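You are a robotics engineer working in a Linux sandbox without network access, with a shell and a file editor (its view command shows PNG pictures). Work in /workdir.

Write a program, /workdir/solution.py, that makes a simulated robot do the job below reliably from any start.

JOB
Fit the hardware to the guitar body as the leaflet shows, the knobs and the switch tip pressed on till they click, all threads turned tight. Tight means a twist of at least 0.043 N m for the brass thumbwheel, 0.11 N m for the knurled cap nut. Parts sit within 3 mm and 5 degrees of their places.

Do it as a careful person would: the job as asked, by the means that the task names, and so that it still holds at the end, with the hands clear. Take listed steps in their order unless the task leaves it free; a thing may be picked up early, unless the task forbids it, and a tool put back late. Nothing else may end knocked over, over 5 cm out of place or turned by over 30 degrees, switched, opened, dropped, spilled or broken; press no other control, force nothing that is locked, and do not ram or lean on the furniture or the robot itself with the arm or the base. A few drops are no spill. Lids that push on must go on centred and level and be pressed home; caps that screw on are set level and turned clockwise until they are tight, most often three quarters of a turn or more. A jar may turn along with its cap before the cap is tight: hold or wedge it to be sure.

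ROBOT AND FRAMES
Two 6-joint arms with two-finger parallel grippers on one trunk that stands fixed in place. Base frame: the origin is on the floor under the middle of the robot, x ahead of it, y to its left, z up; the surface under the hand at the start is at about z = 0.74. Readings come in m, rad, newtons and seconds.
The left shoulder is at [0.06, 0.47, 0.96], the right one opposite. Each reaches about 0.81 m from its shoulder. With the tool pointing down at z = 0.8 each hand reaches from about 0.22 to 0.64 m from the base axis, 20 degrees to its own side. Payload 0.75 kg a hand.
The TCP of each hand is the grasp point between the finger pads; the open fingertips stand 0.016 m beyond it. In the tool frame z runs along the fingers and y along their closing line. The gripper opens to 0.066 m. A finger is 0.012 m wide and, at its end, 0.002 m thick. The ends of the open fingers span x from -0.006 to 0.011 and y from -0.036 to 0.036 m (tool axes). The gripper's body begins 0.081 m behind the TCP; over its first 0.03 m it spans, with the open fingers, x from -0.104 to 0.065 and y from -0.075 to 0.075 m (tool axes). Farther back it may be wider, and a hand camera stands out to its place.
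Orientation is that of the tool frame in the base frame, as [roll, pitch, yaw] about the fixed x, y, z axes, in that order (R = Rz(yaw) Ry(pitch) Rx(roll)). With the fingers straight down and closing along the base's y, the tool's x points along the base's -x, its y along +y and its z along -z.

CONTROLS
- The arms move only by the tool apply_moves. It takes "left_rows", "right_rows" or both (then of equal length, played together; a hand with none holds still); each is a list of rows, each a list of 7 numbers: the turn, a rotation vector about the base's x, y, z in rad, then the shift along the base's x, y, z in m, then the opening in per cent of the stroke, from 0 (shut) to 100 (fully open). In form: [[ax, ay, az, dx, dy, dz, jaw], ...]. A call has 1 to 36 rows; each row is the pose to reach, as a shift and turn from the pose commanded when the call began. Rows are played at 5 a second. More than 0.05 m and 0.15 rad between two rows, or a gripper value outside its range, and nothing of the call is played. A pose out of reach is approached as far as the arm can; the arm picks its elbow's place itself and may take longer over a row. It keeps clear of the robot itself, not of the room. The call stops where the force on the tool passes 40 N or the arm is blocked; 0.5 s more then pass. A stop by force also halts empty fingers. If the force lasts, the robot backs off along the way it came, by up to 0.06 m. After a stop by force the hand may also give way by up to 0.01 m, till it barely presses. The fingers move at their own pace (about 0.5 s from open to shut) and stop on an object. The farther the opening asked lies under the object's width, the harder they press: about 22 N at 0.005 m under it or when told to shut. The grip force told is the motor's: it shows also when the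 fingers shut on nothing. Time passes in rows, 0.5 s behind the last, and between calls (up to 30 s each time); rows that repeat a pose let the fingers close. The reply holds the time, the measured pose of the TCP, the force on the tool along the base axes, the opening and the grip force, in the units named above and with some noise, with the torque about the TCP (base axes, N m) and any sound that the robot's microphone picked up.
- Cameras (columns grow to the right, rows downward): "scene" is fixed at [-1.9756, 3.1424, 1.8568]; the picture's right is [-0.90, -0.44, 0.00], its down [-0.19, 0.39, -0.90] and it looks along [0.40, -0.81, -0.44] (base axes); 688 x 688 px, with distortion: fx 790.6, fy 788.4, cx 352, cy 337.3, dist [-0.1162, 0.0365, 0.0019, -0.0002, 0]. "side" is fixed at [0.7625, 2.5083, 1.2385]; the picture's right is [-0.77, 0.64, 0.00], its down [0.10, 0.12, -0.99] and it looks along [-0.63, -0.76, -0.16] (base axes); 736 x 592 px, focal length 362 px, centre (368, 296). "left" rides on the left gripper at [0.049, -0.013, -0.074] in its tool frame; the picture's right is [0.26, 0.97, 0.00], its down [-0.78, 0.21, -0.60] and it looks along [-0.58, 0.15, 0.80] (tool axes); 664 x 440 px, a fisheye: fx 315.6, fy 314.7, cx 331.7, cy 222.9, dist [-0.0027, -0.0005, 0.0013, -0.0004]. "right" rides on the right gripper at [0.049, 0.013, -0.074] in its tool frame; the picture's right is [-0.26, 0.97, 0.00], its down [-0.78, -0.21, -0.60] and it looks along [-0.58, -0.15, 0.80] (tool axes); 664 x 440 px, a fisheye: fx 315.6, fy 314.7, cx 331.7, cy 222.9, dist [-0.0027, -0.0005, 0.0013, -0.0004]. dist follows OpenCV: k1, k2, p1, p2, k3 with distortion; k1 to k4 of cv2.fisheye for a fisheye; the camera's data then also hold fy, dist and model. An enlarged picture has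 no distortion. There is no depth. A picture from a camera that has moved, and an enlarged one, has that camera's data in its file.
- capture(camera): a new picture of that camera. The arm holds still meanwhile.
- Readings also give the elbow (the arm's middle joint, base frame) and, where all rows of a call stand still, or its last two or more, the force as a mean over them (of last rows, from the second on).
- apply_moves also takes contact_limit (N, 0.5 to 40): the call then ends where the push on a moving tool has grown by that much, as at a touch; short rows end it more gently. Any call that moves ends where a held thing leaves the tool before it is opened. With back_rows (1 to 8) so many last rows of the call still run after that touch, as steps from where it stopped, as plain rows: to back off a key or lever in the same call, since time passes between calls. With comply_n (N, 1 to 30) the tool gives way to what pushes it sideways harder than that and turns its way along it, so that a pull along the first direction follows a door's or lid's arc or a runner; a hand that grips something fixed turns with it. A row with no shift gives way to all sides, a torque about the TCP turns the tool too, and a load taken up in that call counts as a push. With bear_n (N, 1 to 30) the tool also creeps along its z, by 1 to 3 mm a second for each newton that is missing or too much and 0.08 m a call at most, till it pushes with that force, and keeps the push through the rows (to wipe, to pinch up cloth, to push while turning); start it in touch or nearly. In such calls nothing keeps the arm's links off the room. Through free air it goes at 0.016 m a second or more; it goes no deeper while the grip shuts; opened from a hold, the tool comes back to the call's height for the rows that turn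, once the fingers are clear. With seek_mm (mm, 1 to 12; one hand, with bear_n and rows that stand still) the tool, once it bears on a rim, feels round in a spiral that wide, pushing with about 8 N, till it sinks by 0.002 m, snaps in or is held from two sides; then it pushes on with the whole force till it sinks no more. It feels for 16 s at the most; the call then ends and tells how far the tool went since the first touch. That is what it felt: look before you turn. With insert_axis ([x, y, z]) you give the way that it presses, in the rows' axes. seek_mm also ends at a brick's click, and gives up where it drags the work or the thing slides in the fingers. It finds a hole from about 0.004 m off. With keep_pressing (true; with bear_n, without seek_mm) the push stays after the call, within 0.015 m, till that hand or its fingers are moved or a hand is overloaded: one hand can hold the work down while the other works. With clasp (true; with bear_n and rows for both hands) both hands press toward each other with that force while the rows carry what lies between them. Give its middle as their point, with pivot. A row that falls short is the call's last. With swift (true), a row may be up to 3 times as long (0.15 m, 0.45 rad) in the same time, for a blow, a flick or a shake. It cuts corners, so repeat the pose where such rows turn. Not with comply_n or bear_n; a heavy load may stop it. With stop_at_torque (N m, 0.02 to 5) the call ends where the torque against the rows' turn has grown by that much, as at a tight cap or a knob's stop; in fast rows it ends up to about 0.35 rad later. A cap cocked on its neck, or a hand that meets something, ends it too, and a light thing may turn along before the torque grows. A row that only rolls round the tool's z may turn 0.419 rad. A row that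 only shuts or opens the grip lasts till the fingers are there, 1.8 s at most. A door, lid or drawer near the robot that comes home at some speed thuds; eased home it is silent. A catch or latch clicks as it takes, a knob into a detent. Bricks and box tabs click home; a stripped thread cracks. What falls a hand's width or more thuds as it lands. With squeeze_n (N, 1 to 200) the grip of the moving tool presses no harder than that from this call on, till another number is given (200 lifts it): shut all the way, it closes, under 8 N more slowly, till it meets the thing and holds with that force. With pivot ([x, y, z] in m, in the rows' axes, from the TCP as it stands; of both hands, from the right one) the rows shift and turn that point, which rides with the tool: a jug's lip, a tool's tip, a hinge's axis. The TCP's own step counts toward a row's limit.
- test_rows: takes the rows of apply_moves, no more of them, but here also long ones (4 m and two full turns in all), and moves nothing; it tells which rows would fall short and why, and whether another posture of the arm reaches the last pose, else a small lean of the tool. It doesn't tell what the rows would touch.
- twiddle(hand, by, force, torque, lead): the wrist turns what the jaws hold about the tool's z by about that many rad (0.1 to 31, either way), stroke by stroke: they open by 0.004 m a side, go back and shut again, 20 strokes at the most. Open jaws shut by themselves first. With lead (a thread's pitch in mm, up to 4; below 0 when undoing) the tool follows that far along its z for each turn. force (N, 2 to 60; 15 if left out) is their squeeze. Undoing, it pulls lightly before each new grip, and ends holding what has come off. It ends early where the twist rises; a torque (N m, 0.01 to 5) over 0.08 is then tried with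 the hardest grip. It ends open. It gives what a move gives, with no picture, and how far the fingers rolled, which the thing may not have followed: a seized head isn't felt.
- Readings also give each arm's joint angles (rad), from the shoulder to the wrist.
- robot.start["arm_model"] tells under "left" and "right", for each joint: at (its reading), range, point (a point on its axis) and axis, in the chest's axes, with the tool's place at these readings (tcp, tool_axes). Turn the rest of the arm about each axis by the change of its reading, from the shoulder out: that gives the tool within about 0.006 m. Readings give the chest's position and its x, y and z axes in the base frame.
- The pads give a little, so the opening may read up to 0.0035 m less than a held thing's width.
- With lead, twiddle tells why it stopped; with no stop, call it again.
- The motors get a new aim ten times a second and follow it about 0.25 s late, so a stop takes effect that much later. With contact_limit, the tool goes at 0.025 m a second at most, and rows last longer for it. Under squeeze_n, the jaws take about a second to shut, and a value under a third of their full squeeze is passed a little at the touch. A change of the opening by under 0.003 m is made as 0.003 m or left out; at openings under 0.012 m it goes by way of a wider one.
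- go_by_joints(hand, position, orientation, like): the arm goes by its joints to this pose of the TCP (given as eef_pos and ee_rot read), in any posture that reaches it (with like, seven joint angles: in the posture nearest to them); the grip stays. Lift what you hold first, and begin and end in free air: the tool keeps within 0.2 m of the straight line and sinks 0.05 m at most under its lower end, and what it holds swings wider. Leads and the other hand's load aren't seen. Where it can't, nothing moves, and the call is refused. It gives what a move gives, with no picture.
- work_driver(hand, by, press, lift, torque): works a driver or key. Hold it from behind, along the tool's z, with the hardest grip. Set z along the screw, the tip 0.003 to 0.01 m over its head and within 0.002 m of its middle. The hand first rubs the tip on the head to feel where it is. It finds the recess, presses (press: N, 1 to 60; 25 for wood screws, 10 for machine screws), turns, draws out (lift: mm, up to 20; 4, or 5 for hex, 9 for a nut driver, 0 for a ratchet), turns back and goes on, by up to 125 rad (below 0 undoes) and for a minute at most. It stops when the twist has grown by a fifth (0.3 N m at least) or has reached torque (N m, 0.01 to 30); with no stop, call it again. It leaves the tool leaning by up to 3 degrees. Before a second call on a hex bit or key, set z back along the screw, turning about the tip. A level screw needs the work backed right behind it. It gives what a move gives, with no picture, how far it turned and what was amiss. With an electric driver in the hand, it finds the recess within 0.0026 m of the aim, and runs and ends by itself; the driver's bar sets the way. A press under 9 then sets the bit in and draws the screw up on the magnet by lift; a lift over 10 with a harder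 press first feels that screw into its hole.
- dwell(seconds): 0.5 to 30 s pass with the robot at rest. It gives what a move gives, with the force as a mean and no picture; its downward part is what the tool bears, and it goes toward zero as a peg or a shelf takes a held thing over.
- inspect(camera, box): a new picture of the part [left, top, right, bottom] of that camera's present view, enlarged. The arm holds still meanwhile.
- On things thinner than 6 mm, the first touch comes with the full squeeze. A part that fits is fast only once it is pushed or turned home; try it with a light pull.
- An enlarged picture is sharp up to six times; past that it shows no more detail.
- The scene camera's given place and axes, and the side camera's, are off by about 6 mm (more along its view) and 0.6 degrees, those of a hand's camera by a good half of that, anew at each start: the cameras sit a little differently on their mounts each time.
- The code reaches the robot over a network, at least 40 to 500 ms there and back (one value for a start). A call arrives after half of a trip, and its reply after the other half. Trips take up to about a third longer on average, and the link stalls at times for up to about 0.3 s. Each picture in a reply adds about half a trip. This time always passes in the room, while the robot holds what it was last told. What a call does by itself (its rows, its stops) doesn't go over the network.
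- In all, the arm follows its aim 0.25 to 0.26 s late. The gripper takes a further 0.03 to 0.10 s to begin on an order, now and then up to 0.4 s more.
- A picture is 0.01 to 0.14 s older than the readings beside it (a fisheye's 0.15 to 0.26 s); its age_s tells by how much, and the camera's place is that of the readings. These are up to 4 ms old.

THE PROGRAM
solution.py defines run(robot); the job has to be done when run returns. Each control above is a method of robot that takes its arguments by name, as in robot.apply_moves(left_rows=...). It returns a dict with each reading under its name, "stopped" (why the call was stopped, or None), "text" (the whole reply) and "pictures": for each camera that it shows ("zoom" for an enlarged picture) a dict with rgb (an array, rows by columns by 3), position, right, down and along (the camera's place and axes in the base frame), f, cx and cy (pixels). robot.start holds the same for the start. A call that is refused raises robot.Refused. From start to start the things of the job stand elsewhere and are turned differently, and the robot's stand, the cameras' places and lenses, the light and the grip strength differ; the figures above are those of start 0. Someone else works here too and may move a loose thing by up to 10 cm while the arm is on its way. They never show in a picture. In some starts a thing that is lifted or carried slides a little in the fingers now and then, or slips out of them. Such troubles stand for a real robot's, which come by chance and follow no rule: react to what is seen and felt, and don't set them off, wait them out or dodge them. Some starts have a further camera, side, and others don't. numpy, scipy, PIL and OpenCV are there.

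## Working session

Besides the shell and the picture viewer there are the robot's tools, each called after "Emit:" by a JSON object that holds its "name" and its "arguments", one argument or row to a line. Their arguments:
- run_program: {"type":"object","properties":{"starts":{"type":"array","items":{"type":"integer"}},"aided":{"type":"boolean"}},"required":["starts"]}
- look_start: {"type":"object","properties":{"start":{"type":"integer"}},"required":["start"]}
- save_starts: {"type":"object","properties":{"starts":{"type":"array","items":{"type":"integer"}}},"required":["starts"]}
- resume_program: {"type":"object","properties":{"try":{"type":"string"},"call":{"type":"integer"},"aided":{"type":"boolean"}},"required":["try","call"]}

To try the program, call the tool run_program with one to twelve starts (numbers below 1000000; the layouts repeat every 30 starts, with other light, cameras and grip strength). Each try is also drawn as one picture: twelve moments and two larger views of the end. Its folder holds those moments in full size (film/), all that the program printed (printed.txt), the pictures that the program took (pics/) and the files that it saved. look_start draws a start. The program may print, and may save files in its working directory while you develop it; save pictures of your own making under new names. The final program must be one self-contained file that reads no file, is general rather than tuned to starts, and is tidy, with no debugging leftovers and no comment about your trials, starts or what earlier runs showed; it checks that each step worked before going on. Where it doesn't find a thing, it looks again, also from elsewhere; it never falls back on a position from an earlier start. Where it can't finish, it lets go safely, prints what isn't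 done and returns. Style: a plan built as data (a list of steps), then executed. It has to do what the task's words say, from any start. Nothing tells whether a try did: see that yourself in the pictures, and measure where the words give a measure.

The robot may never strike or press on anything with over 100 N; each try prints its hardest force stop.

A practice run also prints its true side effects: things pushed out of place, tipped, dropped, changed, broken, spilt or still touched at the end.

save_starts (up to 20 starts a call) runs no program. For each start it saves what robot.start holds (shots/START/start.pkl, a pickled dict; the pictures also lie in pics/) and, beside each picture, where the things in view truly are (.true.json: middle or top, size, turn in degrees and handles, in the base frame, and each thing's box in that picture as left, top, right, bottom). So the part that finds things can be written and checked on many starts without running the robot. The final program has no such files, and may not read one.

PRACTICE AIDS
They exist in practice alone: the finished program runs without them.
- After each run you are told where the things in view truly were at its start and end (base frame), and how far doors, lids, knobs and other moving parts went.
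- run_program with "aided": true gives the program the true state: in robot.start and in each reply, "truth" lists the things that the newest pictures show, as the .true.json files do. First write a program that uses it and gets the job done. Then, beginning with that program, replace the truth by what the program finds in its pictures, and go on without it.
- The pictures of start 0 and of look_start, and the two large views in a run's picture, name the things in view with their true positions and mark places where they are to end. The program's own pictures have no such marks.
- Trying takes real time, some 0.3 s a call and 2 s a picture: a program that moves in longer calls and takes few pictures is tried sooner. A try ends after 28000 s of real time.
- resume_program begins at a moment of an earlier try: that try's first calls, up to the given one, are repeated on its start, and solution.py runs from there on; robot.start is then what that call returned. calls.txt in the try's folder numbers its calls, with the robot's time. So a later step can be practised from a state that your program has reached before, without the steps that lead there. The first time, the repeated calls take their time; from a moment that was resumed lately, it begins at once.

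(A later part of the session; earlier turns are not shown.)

```bash
cd /workdir; cat src/40_kin.py src/50_arm.py src/55_chart.py src/60_world.py
```

```text
# ---------------------------------------------------------------- arm kinematics

MOVING_JOINTS = [0, 1, 3, 4, 5, 6]


class Chain:
    """The six joints of an arm, from the model that the robot gives at the start."""

    def __init__(self, model, chest):
        def column(name):
            return np.array(model[name], float)[MOVING_JOINTS]
        self.at, self.limits, self.axes = column("at"), column("range"), unit(column("axis"))
        self.points = carry(chest, column("point"))
        self.axes = self.axes @ chest[:3, :3].T
        self.tool = chest @ pose(model["tcp"], Rotation.from_matrix(np.transpose(model["tool_axes"])).as_matrix())
        self.shoulder = self.points[1]

    def links(self, joints):
        """The tool's pose, and every joint's axis and a point on it."""
        frame, axes, points = np.eye(4), np.zeros((6, 3)), np.zeros((6, 3))
        for i in range(6):
            axes[i], points[i] = frame[:3, :3] @ self.axes[i], carry(frame, self.points[i])
            rotation = turn(self.axes[i] * (joints[i] - self.at[i]))
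            frame = frame @ pose(self.points[i] - rotation @ self.points[i], rotation)
        return frame @ self.tool, axes, points

    def forward(self, joints):
        return self.links(joints)[0]

    def jacobian(self, joints):
        tool, axes, points = self.links(joints)
        return np.c_[np.cross(axes, tool[:3, 3] - points), axes].T

    def solve(self, target, joints):
        """The joint angles for a pose, nearest to the given ones, and how far they miss it."""
        joints = np.array(joints, float)
        for _ in range(50):
            miss = difference(target, self.forward(joints))
            if abs(miss).max() < 1e-6:
                break
            slope = self.jacobian(joints)
            step = np.linalg.solve(slope.T @ slope + 1e-6 * np.eye(6), slope.T @ miss)
            joints = np.clip(joints + step * min(1, 0.3 / abs(step).max()), *self.limits.T)
        return joints, float(abs(miss).max())


# ---------------------------------------------------------------- moving an arm

STROKE = 66 * MM
UPPER_ARM, FOREARM, WRIST_LENGTH = 0.306, 0.3, 0.2
LOWEST_ELBOW = 0.053
JOINT_MARGIN = np.array([0.1, 0.015, 0.1, 0.1, 0.1, 0.1])
TRAVEL_WRIST_Z = 1.09
FRICTION_LAG = np.array([4.8, 12.8, 7.0, 2.2, 1.6, 5.2]) * 1e-3
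READY_JOINTS = np.array([0.0, 0.3, 1.4, 0.0, 1.4, 0.0])


def rows_between(start, end):
    """Poses from one command to the next in steps that a row may take."""
    step = difference(end, start)
    only_rolls = norm(step[:3]) < 0.2 * MM and angle_between(start[:3, 2], end[:3, 2]) < 0.002
    count = int(max(norm(step[:3]) / 0.048, norm(step[3:]) / (0.41 if only_rolls else 0.145))) + 1
    return [nudged(start, step * (i + 1) / count) for i in range(count)]


class Arm:
    """One arm. Its poses are true ones, as far as the learnt joint errors tell them."""

    def __init__(self, robot, side):
        self.robot, self.side = robot, side
        self.mirror = 1 if side == "right" else -1
        start = robot.start
        self.chain = Chain(start["arm_model"][side],
                           pose(start["chest position"], np.transpose(start["chest axes"])))
        self.errors = np.array([0, 5, -17, 0, 0, 0, 0, 0, 0]) * 1e-3
        self.bias = np.zeros(6)
        self.jaw = STROKE
        self.command, self.held, self.cloth = None, None, None
        self.heard = ""
        self.note(start)
        data = start["pictures"][side]
        self.lens = Lens(data)
        axes = Rotation.from_matrix(np.transpose([data["right"], data["down"], data["along"]]))
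        self.mount = inverse(self.reading) @ pose(data["position"], axes.as_matrix())

    def note(self, reply):
        """Take in the readings of a reply."""
        def read(name):
            return np.array(reply[f"{self.side}_{name}"], float)
        self.reply = reply
        self.reading = pose(read("eef_pos"), Rotation.from_euler("xyz", read("ee_rot")).as_matrix())
        self.joints = self.chain.solve(self.reading, read("joint angles")[MOVING_JOINTS])[0]
        self.width, self.force = float(read("gripper_width")), read("ft_force")
        self.heard += "".join(line for line in reply["text"].splitlines() if "heard" in line)
        return reply

    def tool_with(self, errors):
        return pose(errors[6:]) @ self.chain.forward(self.joints + errors[:6])

    @property
    def tool(self):
        return self.tool_with(self.errors)

    @property
    def camera(self):
        return self.tool @ self.mount

    @property
    def shoulder(self):
        return self.chain.shoulder + self.errors[6:]

    def bearing(self, place):
        """The azimuth of a place from the shoulder."""
        return float(np.arctan2(*(place[:2] - self.shoulder[:2])[::-1]))

    def spare_reach(self, target):
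        """How much farther out the wrist could go than a pose needs it to."""
        wrist = carry(target, -WRIST_LENGTH * Z) - self.shoulder
        elbow = max(LOWEST_ELBOW, wrist[2] * UPPER_ARM / (UPPER_ARM + FOREARM))
        spans = np.array([UPPER_ARM, FOREARM]) ** 2 - np.array([elbow, wrist[2] - elbow]) ** 2
        return np.sqrt(np.maximum(spans, 0)).sum() - norm(wrist[:2])

    def reaches(self, target, spare=0.0):
        """Whether the arm gets to a pose with some reach and some travel of each joint to spare."""
        joints = self.joints_for(target) if self.spare_reach(target) > spare else None
        return joints is not None and (np.minimum(joints - self.chain.limits[:, 0],
                                                  self.chain.limits[:, 1] - joints) > JOINT_MARGIN).all()

    def drawn_in(self, target):
        """A pose moved level toward the shoulder as far as it lies out of reach."""
        wrist = carry(target, -WRIST_LENGTH * Z) - self.shoulder
        return pose(unit(wrist * (1, 1, 0)) * min(0, self.spare_reach(target) - 3 * MM)) @ target

    def above(self, target):
        """The pose over a target from which the hand can swing about without touching anything."""
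        lift = TRAVEL_WRIST_Z - carry(target, -WRIST_LENGTH * Z)[2]
        return self.drawn_in(raised(target, max(0, lift)))

    def joints_for(self, target, near=None):
        """The joint readings at which the tool is at the target, or None if it is out of reach."""
        if self.spare_reach(target) < -2 * MM:
            return None
        near = self.seed(target) if near is None else near + self.errors[:6]
        joints, miss = self.chain.solve(pose(-self.errors[6:]) @ target, near)
        return joints - self.errors[:6] if miss < 1e-4 else None

    def seed(self, target):
        """Rough joint angles for a pose, with the elbow up and the wrist not flipped."""
        wrist = carry(target, -WRIST_LENGTH * Z) - self.chain.shoulder
        joints = READY_JOINTS.copy()
        joints[0] = np.arctan2(wrist[1], wrist[0])
        joints[5] = np.clip(wrap(joints[0] - np.arctan2(-target[0, 1], target[1, 1])), -3, 3)
        return joints

    def sag(self, joints):
        """How far gravity bends each joint away from its command."""
        tool, axes, points = self.chain.links(joints)
        elbow, wrist, hand = ((np.cross(place - points, -Z) * axes).sum(1)
                              for place in (points[2], points[4], carry(tool, -0.09 * Z)))
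        return np.array([0, 6 + 59 * elbow[1] - 33 * wrist[1] + 36 * hand[1],
                         43 * wrist[2] - 4 * hand[2] - 0.8, 95 * hand[3], 64 * hand[4], 0]) * 1e-3

    def aim(self, joints, direction):
        """The command that brings the joints to these readings when they come in a direction."""
        return self.chain.forward(joints - self.sag(joints) - self.bias + FRICTION_LAG * direction)

    def jump(self, target):
        """Go to a pose by the joints. This also makes the commanded pose known again."""
        joints = self.joints_for(target)
        if joints is None:
            raise Trouble(f"the {self.side} hand can't reach a pose")
        self.bias[:] = 0
        command = self.aim(joints, np.clip((joints - self.joints) / 0.004, -1, 1))
        try:
            self.note(self.robot.go_by_joints(
                hand=self.side, position=command[:3, 3].tolist(),
                orientation=Rotation.from_matrix(command[:3, :3]).as_euler("xyz").tolist(),
                like=np.insert(joints, 2, 0.0).tolist()))
            self.command = None if self.reply["stopped"] else command
            self.check_hold()
        except self.robot.Refused:
            count = int(abs(joints - self.joints).max() / 0.1) + 1
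            self.play([self.aim(between, 0) for between in np.linspace(self.joints, joints, count + 1)[1:]])
        if self.reply["stopped"]:
            raise Trouble(f"the {self.side} hand was stopped on its way")

    def play(self, commands, **options):
        """Play commanded poses as rows, in as many calls as that takes."""
        if self.command is None:
            self.command = self.aim(self.joints, 0)
        commands = [row for pair in zip([self.command] + commands, commands) for row in rows_between(*pair)]
        for first in range(0, len(commands), 36):
            part = commands[first:first + 36]
            steps = [difference(command, self.command) for command in part]
            rows = [[*map(float, step[3:]), *map(float, step[:3]), 100 * self.jaw / STROKE]
                    for step in steps]
            self.note(self.robot.apply_moves(**{f"{self.side}_rows": rows}, **options))
            self.command = None if self.reply["stopped"] else part[-1]
            self.check_hold()
            if self.reply["stopped"]:
                break
        return self.reply

    def check_hold(self):
        if self.held and self.width < 2 * self.held.kind.half_width - 6 * MM:
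            name, self.held = self.held.kind.name, None
            raise Trouble(f"the {name} slipped out of the fingers")

    def follow(self, targets, hold=1, keen=None, **options):
        """Pass through poses, a row each, making up for sag and friction.

        Friction is made up for in full where a joint turns by keen or more in a row."""
        joints = [self.joints]
        for target in targets:
            joints.append(self.joints_for(target, joints[-1]))
            if joints[-1] is None:
                raise Trouble(f"the {self.side} hand can't follow a way")
        directions = np.clip(np.diff(joints, axis=0) / (keen or 0.002 / len(targets)), -1, 1)
        commands = [self.aim(*pair) for pair in zip(joints[1:], directions)]
        self.play(commands + commands[-1:] * hold, **options)

    def move(self, target, step=25 * MM, hold=1, **options):
        """Go straight to a pose. Returns what is still missing."""
        start = self.tool
        way = difference(target, start)
        count = int(max(norm(way[:3]) / step, norm(way[3:]) / (4 * step))) + 1
        self.follow([nudged(start, way * (i + 1) / count) for i in range(count)], hold, **options)
        return difference(target, self.tool)

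    def travel(self, target):
        """Go to a pose in free air: straight if it is near, else over the top of everything."""
        way = difference(target, self.tool)
        if norm(way[:2]) > 0.03 or norm(way[3:]) > 0.3:
            self.rise()
            self.jump(self.above(target))
        if norm(difference(target, self.tool)[:3]) > 8 * MM:
            self.move(target)
        else:
            self.rest()

    def rise(self):
        if self.above(self.tool)[2, 3] > self.tool[2, 3] + 12 * MM:
            self.move(self.above(self.tool), 35 * MM, hold=0)

    def settle(self, target, sideways=1 * MM, height=1.5 * MM, step=12 * MM, tries=6):
        """Move to a pose in free air and repeat that until the readings agree with it."""
        for _ in range(tries):
            miss = self.move(target, step)
            self.bias += 0.3 * np.clip(self.joints - self.joints_for(target, self.joints), -0.01, 0.01)
            if norm(miss[:2]) < sideways and abs(miss[2]) < height:
                break
        return miss

    def grip(self, width, rows=4, **options):
        """Set the opening while the arm rests in the middle of its friction."""
        self.jaw = width
        return self.play([self.aim(self.joints, 0)] * rows, **options)

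    def rest(self, seconds=0.5):
        return self.note(self.robot.dwell(seconds=seconds))

    def look(self, points=None):
        """A picture from the hand's camera, enlarged to the given points if there are any."""
        if points is None:
            data = self.robot.capture(camera=self.side)["pictures"][self.side]
        else:
            pixels = self.lens.pixels(carry(inverse(self.camera), points))
            half = np.clip(np.ptp(pixels, axis=0).max() / 2 + 6, 50, 219)
            middle = np.clip((pixels.min(0) + pixels.max(0)) / 2, half, self.lens.size - half)
            box = [int(v) for v in np.r_[middle - half, middle + half]]
            data = self.robot.inspect(camera=self.side, box=box)["pictures"]["zoom"]
        return self.picture(data)

    def picture(self, data):
        fingers = [carry(inverse(self.mount), solid) for solid in finger_solids(self.width)]
        return Picture(data, self.camera, fingers, self.cloth)


# ---------------------------------------------------------------- the table from above

CELL = 2 * MM
GRID_X, GRID_Y = np.meshgrid(np.arange(0.12, 0.92, CELL), np.arange(-0.74, 0.74, CELL), indexing="ij")
GRID_CORNER = np.array([GRID_X[0, 0], GRID_Y[0, 0]])
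CORNERS = np.array([(1, 1), (-1, 1), (-1, -1), (1, -1)])
BOARD_OUTLINE = CORNERS * (72, 58) * MM
BOARD_HEIGHT = 10 * MM
IN_ZONE = (abs(GRID_Y) < 0.62) & (GRID_X > 0.16) & (GRID_X < 0.9)


def cells_of(points):
    """Row and column of the cells under points, kept within the grid."""
    index = np.round((np.asarray(points)[..., :2] - GRID_CORNER) / CELL).astype(int)
    return tuple(np.moveaxis(np.clip(index, 0, np.array(GRID_X.shape) - 1), -1, 0))


def painted(layer, polygon, value=1, corner=GRID_CORNER):
    """Fill a polygon on a layer whose first cell lies at the corner."""
    points = np.round((polygon[:, 1::-1] - corner[::-1]) / CELL * 16).astype(np.int32)
    return cv2.fillPoly(layer, [points], value, shift=4)


def footprint(polygon, margin=0.0):
    return grown(painted(np.zeros(GRID_X.shape, np.uint8), polygon), margin) > 0


def grown(layer, margin):
    size = 2 * int(round(margin / CELL)) + 1
    return cv2.dilate(layer, cv2.getStructuringElement(cv2.MORPH_ELLIPSE, (size, size)))


def shadow(solid):
    """The outline of a convex solid from above."""
    return solid[cv2.convexHull(np.float32(solid[:, :2]), returnPoints=False).ravel(), :2]


def placed(outline, frame):
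    return outline @ frame[:2, :2].T + frame[:2, 3]


class Chart:
    """How much of each colour pictures show at each cell, at the heights given for the cells."""

    def __init__(self, pictures, heights):
        points = np.stack(np.broadcast_arrays(GRID_X, GRID_Y, heights), -1).reshape(-1, 3)
        total = np.zeros(GRID_X.shape, np.float32)
        self.shares = {colour: total.copy() for colour in COLOURS}
        for picture in pictures:
            seen, pixels = picture.sight(points)
            distance = np.linalg.norm(points - picture.camera[:3, 3], axis=1)
            weight = np.float32(seen * (0.3 / distance) ** 6).reshape(total.shape)
            total += weight
            smooth = cv2.GaussianBlur(picture.image, (0, 0), 0.7)
            for colour, share in colour_shares(smooth, picture.cloth).items():
                self.shares[colour] += weight * picture.colours(pixels.reshape(*total.shape, 2), share)
        self.seen = total > 0.01
        for share in self.shares.values():
            share *= self.seen / (total + 1e-9)

    def matches(self, colours, outline, yaws, free, gap, stride=1, seen=0.8):
        """Places on free cells where colours fill an outline and end there: rows of merit, x, y, yaw."""
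        layer = np.dstack([sum(self.shares[colour] for colour in colours), np.float32(self.seen)])
        blur = max(3, int(np.ptp(outline, axis=0).min() / 3 / CELL))
        likely = free & (cv2.blur(layer[..., 0], (blur, blur)) > 0.3)
        centres = np.argwhere(likely[::stride, ::stride])[:30000] * stride
        if not len(centres):
            return np.zeros((0, 4))
        count = int((np.linalg.norm(outline, axis=1).max() + gap) / CELL) + 5
        inside = painted(np.zeros((2 * count + 1,) * 2, np.uint8), outline, 1, np.full(2, -count * CELL))
        probes = [np.argwhere(mask) - count
                  for mask in (inside, grown(inside, gap + 6 * MM) - grown(inside, gap))]
        probes = [np.random.default_rng(0).permutation(cells)[:160 * stride] for cells in probes]
        merits = []
        for yaw in yaws:
            means = []
            for cells, least in zip(probes, (seen, seen / 2)):
                spots = np.float32(centres[:, None] + placed(cells, flat_pose(0, 0, 0, yaw)))
                share, known = cv2.remap(layer, spots[..., 1], spots[..., 0], cv2.INTER_NEAREST).mean(1).T
                means.append(share / np.maximum(known, least))
            merits.append(means[0] - means[1])
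        rows = np.c_[np.max(merits, 0), GRID_CORNER + CELL * centres, np.take(yaws, np.argmax(merits, 0))]
        return rows[np.argsort(-rows[:, 0])]

    def parts(self, floor, free, shallow):
        """The parts on the free cells, big ones first. Black ones are looked for on shallow cells only."""
        found, free = [], free.copy()
        for kinds in LOOKALIKES:
            cells = free & shallow if kinds[0].colours == ["black"] else free
            rows = [(*row, kind) for kind in kinds for row in self.matches(
                kind.colours, shadow(kind.solid), [0] if kind.round else around(60)[:30], cells,
                kind.height / 5)]
            for merit, x, y, yaw, kind in sorted(rows, key=lambda row: -row[0]):
                if merit > (0.3 if kind.round else 0.5) and free[cells_of((x, y))]:
                    part = Part(kind, flat_pose(x, y, floor[cells_of((x, y))], yaw), merit)
                    if kind.crest:
                        yellow = self.shares["gold"] + self.shares["board"] + self.shares["cream"]
                        saddles = yellow[footprint(shadow(part.solid))].mean()
                        part.kind = BRIDGE if saddles > 0.15 else TAILPIECE
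                    found.append(part)
                    free &= ~footprint(shadow(part.solid), 3 * MM + kind.height / 3)
        return found

    def foreign(self, known):
        """The cells of things that are too big or too far out to be parts, apart from known ones."""
        strange = np.uint8((self.shares["cloth"] < 0.3) & ~known)
        strange = cv2.morphologyEx(strange, cv2.MORPH_OPEN, np.ones((7, 7), np.uint8))
        _, labels, sizes, _ = cv2.connectedComponentsWithStats(strange)
        big = sizes[labels, cv2.CC_STAT_AREA] * CELL ** 2 > 0.015
        return (strange > 0) & (big | np.isin(labels, labels[~IN_ZONE]))


# ---------------------------------------------------------------- where the guitar and the hands are

JOINT_DOUBT = np.array([13, 5, 8, 40, 18, 45, 3, 3, 2]) * 1e-3
TOOL_DOUBT = spread_of(0.8 * MM, 0.3 * DEG)


class Tracker:
    """A Kalman filter for the guitar's place and both arms' joint errors, fed by pictures."""

    def __init__(self, arms):
        self.arms = arms
        self.place = np.zeros(3)
        self.spread = np.diag(np.r_[np.ones(3), JOINT_DOUBT, JOINT_DOUBT] ** 2)
        self.fitted = []

    @staticmethod
    def frame_at(place):
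        return flat_pose(place[0], place[1], TABLE_Z + BODY_HEIGHT, place[2])

    @property
    def guitar(self):
        return self.frame_at(self.place)

    def loosen(self, shift, angle):
        """Allow for the guitar having moved by about this much."""
        self.spread[:3, :3] += np.diag([shift, shift, angle]) ** 2

    def restart(self, place):
        """Forget where the guitar was, for a rough new place."""
        self.place = np.array(place, float)
        self.spread[:3], self.spread[:, :3] = 0, 0
        self.loosen(20 * MM, 5 * DEG)

    def forecast(self, arm):
        """The guitar's expected pose in an arm's camera, its slope in the state and its spread."""
        first = 3 + 9 * self.arms.index(arm)

        def seen(step):
            tool = nudged(arm.tool_with(arm.errors + step[3:12]), step[12:])
            return inverse(tool @ arm.mount) @ self.frame_at(self.place + step[:3])

        expected = seen(np.zeros(18))
        slopes = np.array([difference(seen(1e-5 * e), expected) for e in np.eye(18)]).T / 1e-5
        slope = np.zeros((6, 21))
        slope[:, :3], slope[:, first:first + 9] = slopes[:, :3], slopes[:, 3:12]
        spread = slope @ self.spread @ slope.T + slopes[:, 12:] @ TOOL_DOUBT @ slopes[:, 12:].T
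        return expected, slope, spread

    def edges(self, frame):
        return guitar_edges(frame, self.fitted)

    def observe(self, arm, picture):
        """Find the guitar in a picture. Returns its pose as this arm sees it now, or None."""
        expected, slope, spread = self.forecast(arm)
        span = 2.5 * np.sqrt(np.trace(spread[:2, :2]) / 2) / norm(expected[:3, 3])
        fit = lock_on(picture, self.edges, expected, np.clip(span, 1.5 * DEG, 7.5 * DEG), spread)
        if fit.share < 0.62 or fit.matched < (15 if span < 2 * DEG else 30):
            return None
        gain = self.spread @ slope.T @ np.linalg.inv(spread)
        step = gain @ difference(fit.frame, expected)
        left = np.linalg.inv(np.linalg.inv(spread) + fit.information)
        self.spread -= gain @ (spread - left) @ gain.T
        self.place += step[:3]
        for i, other in enumerate(self.arms):
            other.errors += step[3 + 9 * i:12 + 9 * i]
        return arm.camera @ fit.frame
```

```bash
cd /workdir; cat src/65_scene.py src/70_grasp.py
```

```text
# ---------------------------------------------------------------- what lies where

PEGS = np.array([(x, y, 0) for x in (-45, 0, 45) for y in (-30, 0, 30) if x or y]) * MM
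PEG_RADIUS, PEG_HEIGHT = 7 * MM, 6 * MM


def cylinder(foot, radius, height):
    return np.vstack([circle(foot + Z * z, radius, around(12)) for z in (0, height)])


class Scene:
    """The guitar with its fitted parts, the peg board, the loose parts and what else is in the way."""

    def __init__(self, tracker):
        self.tracker = tracker
        self.board = None
        self.loose = []
        self.foreign = np.zeros(GRID_X.shape, bool)

    @property
    def guitar(self):
        return self.tracker.guitar

    def floor(self):
        """The height at each cell of what a part would rest on."""
        floor = np.full(GRID_X.shape, TABLE_Z)
        if self.board is not None:
            floor[footprint(placed(BOARD_OUTLINE, self.board))] = TABLE_Z + BOARD_HEIGHT
        floor[footprint(placed(BODY_OUTLINE, self.guitar))] = TABLE_Z + BODY_HEIGHT
        return floor - self.cavities(-2 * MM) * CAVITY_DEPTH

    def cavities(self, margin):
        return np.any([footprint(placed(place[:2] + (CAVITY_HALF + margin) * CORNERS, self.guitar))
                       for place in CAVITIES.values()], 0)

    def pegs(self):
        return [] if self.board is None else list(carry(raised(self.board, BOARD_HEIGHT), PEGS))

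    def fixtures(self):
        """Convex solids of all that stands on the guitar."""
        solids = [cylinder(pin.place, pin.base_radius, pin.base_height) for pin in PINS.values()]
        solids += [solid for pin in PINS.values() for solid in pin_solids(pin)]
        return [carry(self.guitar, solid) for solid in solids + [part.envelope for part in self.tracker.fitted]]

    def heights(self, without=None):
        """The height at each cell of the highest thing there."""
        heights = self.floor()
        solids = [part.envelope for part in self.loose if part is not without] + self.fixtures()
        solids += [cylinder(peg, PEG_RADIUS, PEG_HEIGHT) for peg in self.pegs()]
        for solid in sorted(solids, key=lambda solid: solid[:, 2].max()):
            painted(heights, shadow(solid), solid[:, 2].max())
        return np.maximum(heights, self.foreign * (TABLE_Z + 0.3))

    def floors_at(self, part):
        """The heights that a part near this place may rest on, the likeliest first."""
        floor = self.floor()
        under = footprint(shadow(part.solid), 2 * MM)
        floors = [floor[cells_of(part.middle)], *np.unique(floor[under])]
        for peg in self.pegs():
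            if norm((peg - part.middle)[:2]) < PEG_RADIUS + part.kind.half_length:
                floors.insert(0 if part.kind is WHEEL else len(floors), peg[2] + PEG_HEIGHT)
        floors += [solid[:, 2].max() for solid in self.fixtures() if (footprint(shadow(solid)) & under).any()][:1]
        return list(dict.fromkeys(floors))

    def update(self, pictures, complete=False):
        """Take in wide pictures. Complete ones show the whole table."""
        body = footprint(placed(BODY_OUTLINE, self.guitar))
        chart = Chart(pictures, TABLE_Z + BOARD_HEIGHT + body * BODY_HEIGHT)
        for merit, x, y, yaw in chart.matches(["board"], BOARD_OUTLINE, around(120)[:60],
                                              IN_ZONE & ~body, 2 * MM, 2, 0.9)[:1]:
            if merit > 0.7:
                self.board = flat_pose(x, y, TABLE_Z, yaw)
        floor = self.floor()
        if complete:
            self.foreign = chart.foreign(grown(np.uint8(floor > TABLE_Z), 20 * MM) > 0)
        free = IN_ZONE & ~(body & (grown(np.uint8(~body), 18 * MM) > 0))
        free &= grown(np.uint8(self.foreign), 8 * MM) == 0
        for solid in self.fixtures():
            free &= ~footprint(shadow(solid), 9 * MM)
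        found = chart.parts(floor, free, ~self.cavities(12 * MM))
        unseen = grown(np.uint8(~chart.seen), 8 * MM)
        self.loose = found + [old for old in self.loose if unseen[cells_of(old.middle)] and all(
            norm((old.middle - new.middle)[:2]) > old.kind.half_length + 5 * MM for new in found)]


# ---------------------------------------------------------------- choosing grasps

HOVER = 28 * MM
LEANS = np.array([-37, -25, -15, -8, 0, 8, 15, 22, 29, 36, 43, 50]) * DEG
FINGERTIP_CORNERS = np.array([(-1, 0, 15), (9, 0, 15)]) * MM
FINGER_BACK = np.array([10.3, 0, 8]) * MM
RAKE_OPENING, RAKE_WAY = 6 * MM, 55 * MM


@dataclass
class Grasp:
    """A lean, an azimuth relative to the part's heading and an offset along it toward the wrist."""
    lean: float
    twist: float
    offset: float = 0.0
    pad_x: float = PAD_X

    def askew(self, part):
        """By how much the closing fingers will turn the part."""
        return 0.0 if part.kind.round and not part.lying else wrap(2 * self.twist) / 2

    def opening(self, part):
        return part.width + 14 * MM + 0.03 * abs(self.askew(part))

    def pinch(self, part):
        along = turn(Z * (part.heading + self.twist - self.askew(part))) @ X
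        return part.middle - self.offset * along

    def tool(self, part):
        point, bottom = self.pinch(part), part.solid[:, 2].min()
        if part.lying:
            tips = max(bottom + 1.2 * MM, point[2] - 6 * MM)
        else:
            tips = point[2] - part.kind.middle[2] + part.kind.grip_height
            point[2] = tips + 4 * MM
        tool = leaning(point, self.lean, part.heading + self.twist) @ pose((-self.pad_x, 0, -FINGER_TIP))
        return tool @ pose(Z * (carry(tool, FINGERTIP_CORNERS)[:, 2].min() - tips) / np.cos(self.lean))

    def held(self, part, tool):
        """The part in the frame of a tool that has shut on it, and so centred it and turned it square."""
        held = part.seen_from(inverse(tool))
        pinch = carry(inverse(tool), self.pinch(part))
        if part.kind.round:
            square = turn_onto(held.frame[:3, 2], held.frame[:3, 2] * (1, 0, 1))
        else:
            across = held.frame[:3, 2 if part.lying else 1]
            square = turn_onto(across, Y * np.sign(across[1]))
        return held.seen_from(pose(pinch * (1, 0, 1), square) @ pose(-pinch))


def grasps_of(part):
    """All grasps of a part, each with a cost that is the higher the less sure it is."""
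    if part.kind.round:
        shapes = [(twist, 0, 0) for twist in ((0, np.pi) if part.lying else around(24))]
        shapes += [(end + skew * DEG, 0, 1) for end in (0, np.pi) for skew in (15, -15)] * part.lying
    else:
        shapes = [(end + skew * DEG, offset * MM, offset / 15 + abs(skew) / 12)
                  for end in (0, np.pi) for skew in (0, 15, -15, 30, -30, 42, -42) for offset in (0, 8, 19, 30)]
    return [(cost + abs(lean) * (2 if lean > 0 else 2.5), Grasp(lean, twist, offset))
            for twist, offset, cost in shapes for lean in LEANS]


class Room:
    """The heights of the things on the table, for trying out poses of a hand."""

    def __init__(self, heights):
        self.heights = np.float32(heights)
        self.for_fingers = grown(self.heights, 2 * MM)
        self.for_body = grown(self.heights, 10 * MM) + 6 * MM

    def crowding(self, tool, *widths):
        """How many points of the fingers would touch something; infinite if the gripper's body would."""
        body = carry(tool, BODY_POINTS)
        if (body[:, 2] < self.for_body[cells_of(body)]).any():
            return np.inf
        fingers = carry(tool, np.vstack([finger_points(width) for width in widths]))
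        return np.clip((self.for_fingers[cells_of(fingers)] - fingers[:, 2]) / (3 * MM), 0, 1).sum()

    def grasps(self, arm, part, failed=(), wanted=lambda grasp: True):
        """The grasps of a part that an arm may reach, best first. failed holds tool poses to shun."""
        ranked = []
        for cost, grasp in grasps_of(part):
            tool = grasp.tool(part) if wanted(grasp) else None
            if tool is not None and arm.spare_reach(tool) > 2 * MM:
                cost += 0.06 * self.crowding(tool, part.width, grasp.opening(part))
                cost += 0.15 * abs(wrap(part.heading + grasp.twist - arm.bearing(part.middle)))
                cost += 0.6 * np.clip(1 - arm.spare_reach(tool) / (12 * MM), 0, 1)
                cost += sum(0.8 for other in failed if norm(difference(other, tool) * (25, 25, 0, 1, 1, 1)) < 0.6)
                ranked.append((cost, grasp))
        return (grasp for cost, grasp in sorted(ranked, key=lambda pair: pair[0])
                if cost < np.inf and arm.reaches(grasp.tool(part))
                and arm.reaches(arm.above(grasp.tool(part))))

    def spins(self, arm, held, seat):
        """The turns about a seat's upright at which an arm can put a held part there, best first."""
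        ranked = []
        for spin in around(24 if held.kind.round else 2):
            tool = seat @ flat_pose(0, 0, 0, spin) @ inverse(held.frame)
            if arm.spare_reach(raised(tool, 15 * MM)) > 6 * MM:
                width = 2 * held.kind.half_width
                cost = 0.2 * self.crowding(raised(tool, 2 * MM), width, width + 8 * MM)
                cost += abs(wrap(np.arctan2(-tool[0, 1], tool[1, 1]) - arm.bearing(seat[:3, 3])))
                ranked.append((cost, spin, tool))
        return (spin for cost, spin, tool in sorted(ranked, key=lambda entry: entry[0])
                if cost < 4 and arm.reaches(tool))

    def spots(self, arm, kind, shunned):
        """Bare places, handy for an arm, where a part can be put down, best first."""
        bare = np.uint8((self.heights < TABLE_Z + MM) & ~shunned)
        space = cv2.distanceTransform(bare, cv2.DIST_L2, 5) * CELL - kind.half_length
        cost = np.hypot(GRID_X - 0.43, GRID_Y + 0.4 * arm.mirror) + 4 * np.maximum(0, 45 * MM - space)
        cost[space < 15 * MM] = np.inf
        for _ in range(6):
            cell = np.unravel_index(cost.argmin(), cost.shape)
            if cost[cell] < np.inf:
                yield np.array([GRID_X[cell], GRID_Y[cell], TABLE_Z])
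            cost[np.hypot(GRID_X - GRID_X[cell], GRID_Y - GRID_Y[cell]) < 0.05] = np.inf

    def put_down(self, arm, held, lean, shunned):
        """A tool pose with the given lean that puts a held part on a bare place, or None."""
        def awkwardness(twist):
            part = held.seen_from(leaning((0, 0, 0), lean, twist))
            if held.kind.round:
                return 0.3 * abs(twist) + part.lying * abs(wrap(part.heading - np.pi))
            return 0.3 * abs(twist) + abs(wrap(2 * part.heading)) / 2

        for spot in self.spots(arm, held.kind, shunned):
            for twist in sorted(np.arange(-6, 7) * 0.4, key=awkwardness):
                rotation = (leaning(spot, lean, arm.bearing(spot) + twist) @ held.frame)[:3, :3]
                tool = held.kind.resting(spot, rotation, TABLE_Z) @ inverse(held.frame)
                tool = raised(tool, max(0, TABLE_Z + MM - carry(tool, FINGERTIP_CORNERS)[:, 2].min()))
                if (self.crowding(tool, 2 * held.kind.half_width + 10 * MM) < 1
                        and arm.reaches(tool, 8 * MM) and arm.reaches(arm.above(tool))):
                    return tool
        return None

    def rake(self, arm, part):
        """A tool pose with the backs of the fingertips on a part's far edge, to drag it nearer; or None."""
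        for lean in LEANS[-4:]:
            for twist in (0, 0.25, -0.25):
                azimuth = arm.bearing(part.middle) + twist
                ahead, along = turn(Z * azimuth) @ X, part.frame[:3, 0] * (not part.kind.round)
                end = part.middle - along * np.copysign(0.8 * part.kind.half_length, along @ ahead)
                edge = end + ahead * part.width / 2 / max(0.5, norm(np.cross(along, ahead)), part.kind.round)
                tool = leaning((*edge[:2], part.solid[:, 2].max()), lean, azimuth) @ pose(-FINGER_BACK)
                if arm.reaches(tool, 2 * MM) and all(
                        self.crowding(pose(-ahead * way) @ tool, RAKE_OPENING) < 3
                        for way in (0, RAKE_WAY / 2, RAKE_WAY)):
                    return tool
        return None


def righting_lean(part, grasp):
    """The lean at which a grasp puts a part down a quarter turn nearer to upright, if it can."""
    if not part.kind.round or part.tilt < 50 * DEG:
        return None
    swing = np.sign(np.cos(grasp.twist)) if part.lying else -np.sign(grasp.lean)
    lean = np.clip(grasp.lean + swing * np.pi / 2, LEANS[0], LEANS[-1])
    return lean if abs(lean - grasp.lean) > 75 * DEG else None
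```

```bash
cd /workdir; cat src/80_job.py
```

```text
# ---------------------------------------------------------------- looking about and handling parts
# Poses are given for the right arm and mirrored for the left one.

PARKED = (0.28, -0.40, -0.15, 0.0)
SURVEY_VIEWS = [(0.30, -0.40, -0.25, 0.0), (0.57, -0.45, 0.0, -0.3), (0.47, -0.30, -0.25, 0.3),
                (0.32, -0.25, -0.25, 0.3), (0.27, -0.05, -0.25, 0.3)]
SEARCH_VIEWS = [(0.32, -0.06, -0.2, 0.0), (0.26, -0.15, -0.25, 0.5), (0.42, -0.2, 0.0, 0.8)]
GUITAR_VIEWS = [(0.0, 0.0, 0.13, 0.17), (0.2, 1.2, 0.09, 0.17), (0.6, 0.3, 0.02, 0.15)]
GUITAR_FEATURES = np.array([(-120, -120, 0), (50, -110, 20), (50, 110, 0), (-100, 30, 0), (-50, 110, 0)]) * MM
GOOD_MERIT, POOR_MERIT = 0.6, 0.38


class Bench:
    """Both arms, and what they know of the table."""

    def __init__(self, robot):
        self.robot = robot
        self.arms = {side: Arm(robot, side) for side in ("left", "right")}
        self.tracker = Tracker(list(self.arms.values()))
        self.scene = Scene(self.tracker)
        self.arm = None
        self.failed_grasps, self.false_parts = [], []
        self.kept_clear = np.zeros(GRID_X.shape, bool)

    def view(self, arm, x, y, lean, azimuth):
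        return leaning((x, y * arm.mirror, 1.0), lean, azimuth * arm.mirror)

    def park(self, arm):
        arm.rise()
        arm.jump(self.view(arm, *PARKED))

    def use(self, side):
        """Work with one arm; the other one gets out of its way."""
        if self.arm not in (None, self.arms[side]):
            self.park(self.arm)
        self.arm = self.arms[side]
        return self.arm

    def wide_picture(self, tool):
        arm = self.arm
        if arm.jaw < STROKE:
            arm.rise()
            arm.grip(STROKE, 2)
        arm.travel(arm.drawn_in(tool))
        return arm.look()

    def search_guitar(self):
        """Find the guitar by its outline, wherever it lies."""
        for view in SEARCH_VIEWS:
            picture = self.wide_picture(self.view(self.arm, *view))
            rows = Chart([picture], TABLE_Z + 0.8 * BODY_HEIGHT).matches(
                ["body", "flank"], BODY_OUTLINE, around(72), IN_ZONE, 4 * MM, 4, 0.55)
            for _ in range(2):
                if len(rows):
                    self.tracker.restart(rows[0, 1:])
                    if self.tracker.observe(self.arm, picture) is not None:
                        return
                    rows = rows[abs(wrap(rows[:, 3] - rows[0, 3])) > 0.3]
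        raise Trouble("the guitar body can't be found")

    def glance_at_guitar(self, *in_the_way):
        """The guitar's pose as the arm sees it from where it is, past some parts; or None."""
        arm = self.arm
        picture = arm.look(carry(self.tracker.guitar, GUITAR_FEATURES))
        for part in list(in_the_way) + ([arm.held.seen_from(arm.tool)] if arm.held else []):
            picture.blockers.append(carry(inverse(arm.camera), part.envelope))
        self.tracker.loosen(0.1 * MM, 0.03 * DEG)
        guitar = self.tracker.observe(arm, picture)
        if guitar is None:
            spread = self.tracker.spread.copy()
            self.tracker.loosen(6 * MM, 2 * DEG)
            guitar = self.tracker.observe(arm, picture)
            if guitar is None:
                self.tracker.spread = spread
        return guitar

    def study_guitar(self, views=GUITAR_VIEWS):
        """Look at the guitar from several sides, which also tells the arm's joint errors."""
        arm = self.arm
        for lean, azimuth, ahead, distance in views:
            middle = carry(self.tracker.guitar, GUITAR_FEATURES.mean(0))
            tool = leaning(middle, lean, azimuth * arm.mirror) @ pose((ahead, 0, -distance))
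            arm.travel(arm.drawn_in(pose(X * max(0, 0.3 - tool[0, 3])) @ tool))
            if self.glance_at_guitar() is None:
                self.search_guitar()

    def survey(self):
        return [self.wide_picture(self.view(self.arm, *view)) for view in SURVEY_VIEWS]

    def look_about(self, place):
        """Chart the neighbourhood of a place anew."""
        azimuth = self.arm.bearing(place)
        tools = [leaning((*place[:2], 1.0), -0.1, azimuth + twist) @ pose(0.1 * X) for twist in (0.6, -0.6)]
        self.scene.update([self.wide_picture(pose(X * max(0, 0.27 - tool[0, 3])) @ tool) for tool in tools])

    def candidates(self, kind):
        """The loose parts that may be of a kind, those near the arm and not yet in doubt first."""
        def rank(part):
            doubts = sum(norm((part.middle - place)[:2]) < 12 * MM for place in self.false_parts)
            return doubts, part.kind is not kind, part.merit < 0.45, norm(part.middle - self.arms[kind.side].shoulder)

        return [part for part in sorted(self.scene.loose, key=rank) if rank(part)[0] < 2 and part.kind is kind]

    def find(self, kind, choose):
        """A loose part of a kind, examined closely. choose(part) gives the grasp to look from, if any."""
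        searches = [kind.side, "left" if kind.side == "right" else "right", kind.side]
        for _ in range(10):
            for guess in self.candidates(kind)[:1]:
                part = self.examine(guess, choose(guess))
                if part is None:
                    self.false_parts.append(guess.middle)
                    self.look_about(guess.middle)
                elif part.kind is kind:
                    return part
                break
            else:
                if not searches:
                    break
                self.use(searches.pop(0))
                self.scene.update(self.survey())
        raise Trouble(f"no {kind.name} can be found")

    def any_grasp(self, part):
        """Take up the arm that best reaches a part, and give its best grasp if it has one."""
        room = Room(self.scene.heights(part))
        sides = sorted(self.arms, key=lambda side: side != part.kind.side)
        for side in sides:
            for grasp in room.grasps(self.arms[side], part, self.failed_grasps):
                self.use(side)
                return grasp
        self.use(min(sides, key=lambda side: norm(part.middle - self.arms[side].shoulder)))
        return None

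    def close_picture(self, part, tool):
        arm = self.arm
        arm.jaw = STROKE
        arm.travel(arm.drawn_in(raised(tool, HOVER)))
        return arm.look(part.surroundings(12 * MM))

    def examine(self, guess, grasp):
        """What really lies where a part was seen, or None; doubtful cases get more views."""
        if grasp:
            self.use(guess.kind.side)
        grasp = grasp or self.any_grasp(guess) or Grasp(LEANS[-5], self.arm.bearing(guess.middle) - guess.heading)
        floors = self.scene.floors_at(guess)
        pictures = [self.close_picture(guess, grasp.tool(guess))]
        pool = readings(pictures[0], guess, floors, 10 * MM)[:3]
        part = pool[0]
        uneven = len(floors) > 1 and guess.kind is not WHEEL
        if part.merit > POOR_MERIT and (part.tilt > 8 * DEG or part.merit < GOOD_MERIT or uneven):
            room, azimuth = Room(self.scene.heights()), guess.heading + grasp.twist
            for twist in (1.1, -1.1):
                for lean in LEANS[LEANS >= 0]:
                    tool = leaning(part.middle + Z * 8 * MM, lean, azimuth + twist) @ pose(-Z * FINGER_TIP)
                    if room.crowding(raised(tool, HOVER), STROKE) < 1 and self.arm.reaches(raised(tool, HOVER)):
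                        pictures.append(self.close_picture(part, tool))
                        pool += readings(pictures[-1], guess, floors, 10 * MM)[:2]
                        break
            part = agreed(pictures, pool)
        self.scene.loose = [other for other in self.scene.loose if other is not guess]
        if part.merit < POOR_MERIT:
            return None
        self.scene.loose.append(part)
        return part

    def pick(self, part, grasp):
        """Take a part and lift it. Returns whether that worked."""
        arm, seen = self.arm, part
        way = difference(arm.drawn_in(raised(grasp.tool(part), HOVER)), arm.tool)
        if norm(way[:3]) > 8 * MM or norm(way[3:]) > 0.12:
            picture = self.close_picture(part, grasp.tool(part))
            seen = refined(picture, slid(picture, part, part.kind.edges, 3 * MM), (1.5 * MM, 2.5 * DEG))
            if seen.merit < min(POOR_MERIT, part.merit - 0.25):
                return False
        tool = grasp.tool(seen)
        arm.jaw = grasp.opening(seen)
        arm.move(arm.drawn_in(raised(tool, 0.7 * HOVER)), 12 * MM)
        miss = arm.settle(tool, 1.3 * MM, 0.8 * MM, tries=5)
        if norm(miss[:3]) < 3.5 * MM:
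            arm.grip(0)
        if not -4 * MM < arm.width - seen.width < 2 * MM:
            self.failed_grasps.append(tool)
            self.let_go(grasp.opening(seen))
            return False
        self.scene.loose.remove(part)
        arm.held = grasp.held(seen, arm.tool)
        arm.move(arm.drawn_in(raised(arm.tool, 0.04)), 12 * MM)
        self.look_in_hand()
        return True

    def look_in_hand(self):
        arm = self.arm
        part = arm.held.seen_from(arm.tool)
        seen = in_hand(arm.look(part.surroundings(5 * MM)), part, arm.tool)
        if seen.merit > POOR_MERIT:
            arm.held = seen.seen_from(inverse(arm.tool))

    def let_go(self, opening=None):
        """Ease off, open the fingers a little and lift the hand clear."""
        arm = self.arm
        arm.grip(arm.jaw, 1)
        arm.held = None
        self.tracker.loosen(1 * MM, 0.3 * DEG)
        arm.grip(opening or min(arm.width + 10 * MM, STROKE), 3)
        arm.move(arm.drawn_in(raised(arm.tool, HOVER)), 10 * MM)

    def put_down(self, lean=None):
        """Put the held part on a bare place, with a lean of the hand or else as upright as it can be."""
        arm = self.arm
        if lean is None:
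            lean = np.arctan2(-arm.held.frame[0, 2], -arm.held.frame[2, 2])
            lean = np.clip(lean, LEANS[0], LEANS[-1]) if abs(lean) < 65 * DEG else 0.0
        tool = Room(self.scene.heights()).put_down(arm, arm.held, lean, self.kept_clear)
        if tool is None:
            raise Trouble(f"there is no room for the {arm.held.kind.name}")
        arm.travel(arm.drawn_in(raised(tool, 15 * MM)))
        arm.move(raised(tool, -1 * MM), 5 * MM)
        part = arm.held.seen_from(arm.tool)
        self.let_go()
        self.scene.loose.append(part)

    def restage(self, part):
        """Move a part to a handy place, and nearer to upright if it is not."""
        self.any_grasp(part)
        arm, room = self.arm, Room(self.scene.heights(part))
        righting = [(grasp, righting_lean(part, grasp))
                    for grasp in room.grasps(arm, part, self.failed_grasps,
                                             lambda grasp: righting_lean(part, grasp) is not None)
                    if room.crowding(grasp.tool(part), grasp.opening(part)) < 8]
        plain = [(grasp, grasp.lean) for grasp in islice(room.grasps(arm, part, self.failed_grasps), 12)]
        if not plain or abs(plain[0][0].askew(part)) > 35 * DEG:
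            tool = room.rake(arm, part)
            if tool is not None:
                return self.rake(part, tool)
        for grasp, lean in righting + plain:
            if room.put_down(arm, grasp.held(part, grasp.tool(part)), lean, self.kept_clear) is not None:
                if self.pick(part, grasp):
                    self.put_down(None if part.tilt < 50 * DEG else lean)
                return None
        raise Trouble(f"the {part.kind.name} can't be moved")

    def rake(self, part, tool):
        """Drag a part nearer with the fingertips, from a pose at which they touch it."""
        arm = self.arm
        arm.travel(arm.drawn_in(raised(tool, HOVER)))
        arm.grip(RAKE_OPENING, 3)
        arm.settle(arm.drawn_in(raised(tool, 8 * MM)), 2 * MM, tries=3)
        arm.move(arm.drawn_in(raised(tool, -4 * MM)), 4 * MM)
        arm.move(pose(-unit(tool[:3, 2] * (1, 1, 0)) * RAKE_WAY) @ raised(tool, -4 * MM), 6 * MM)
        arm.move(raised(arm.tool, HOVER), 10 * MM)
        self.look_about(part.middle)
```

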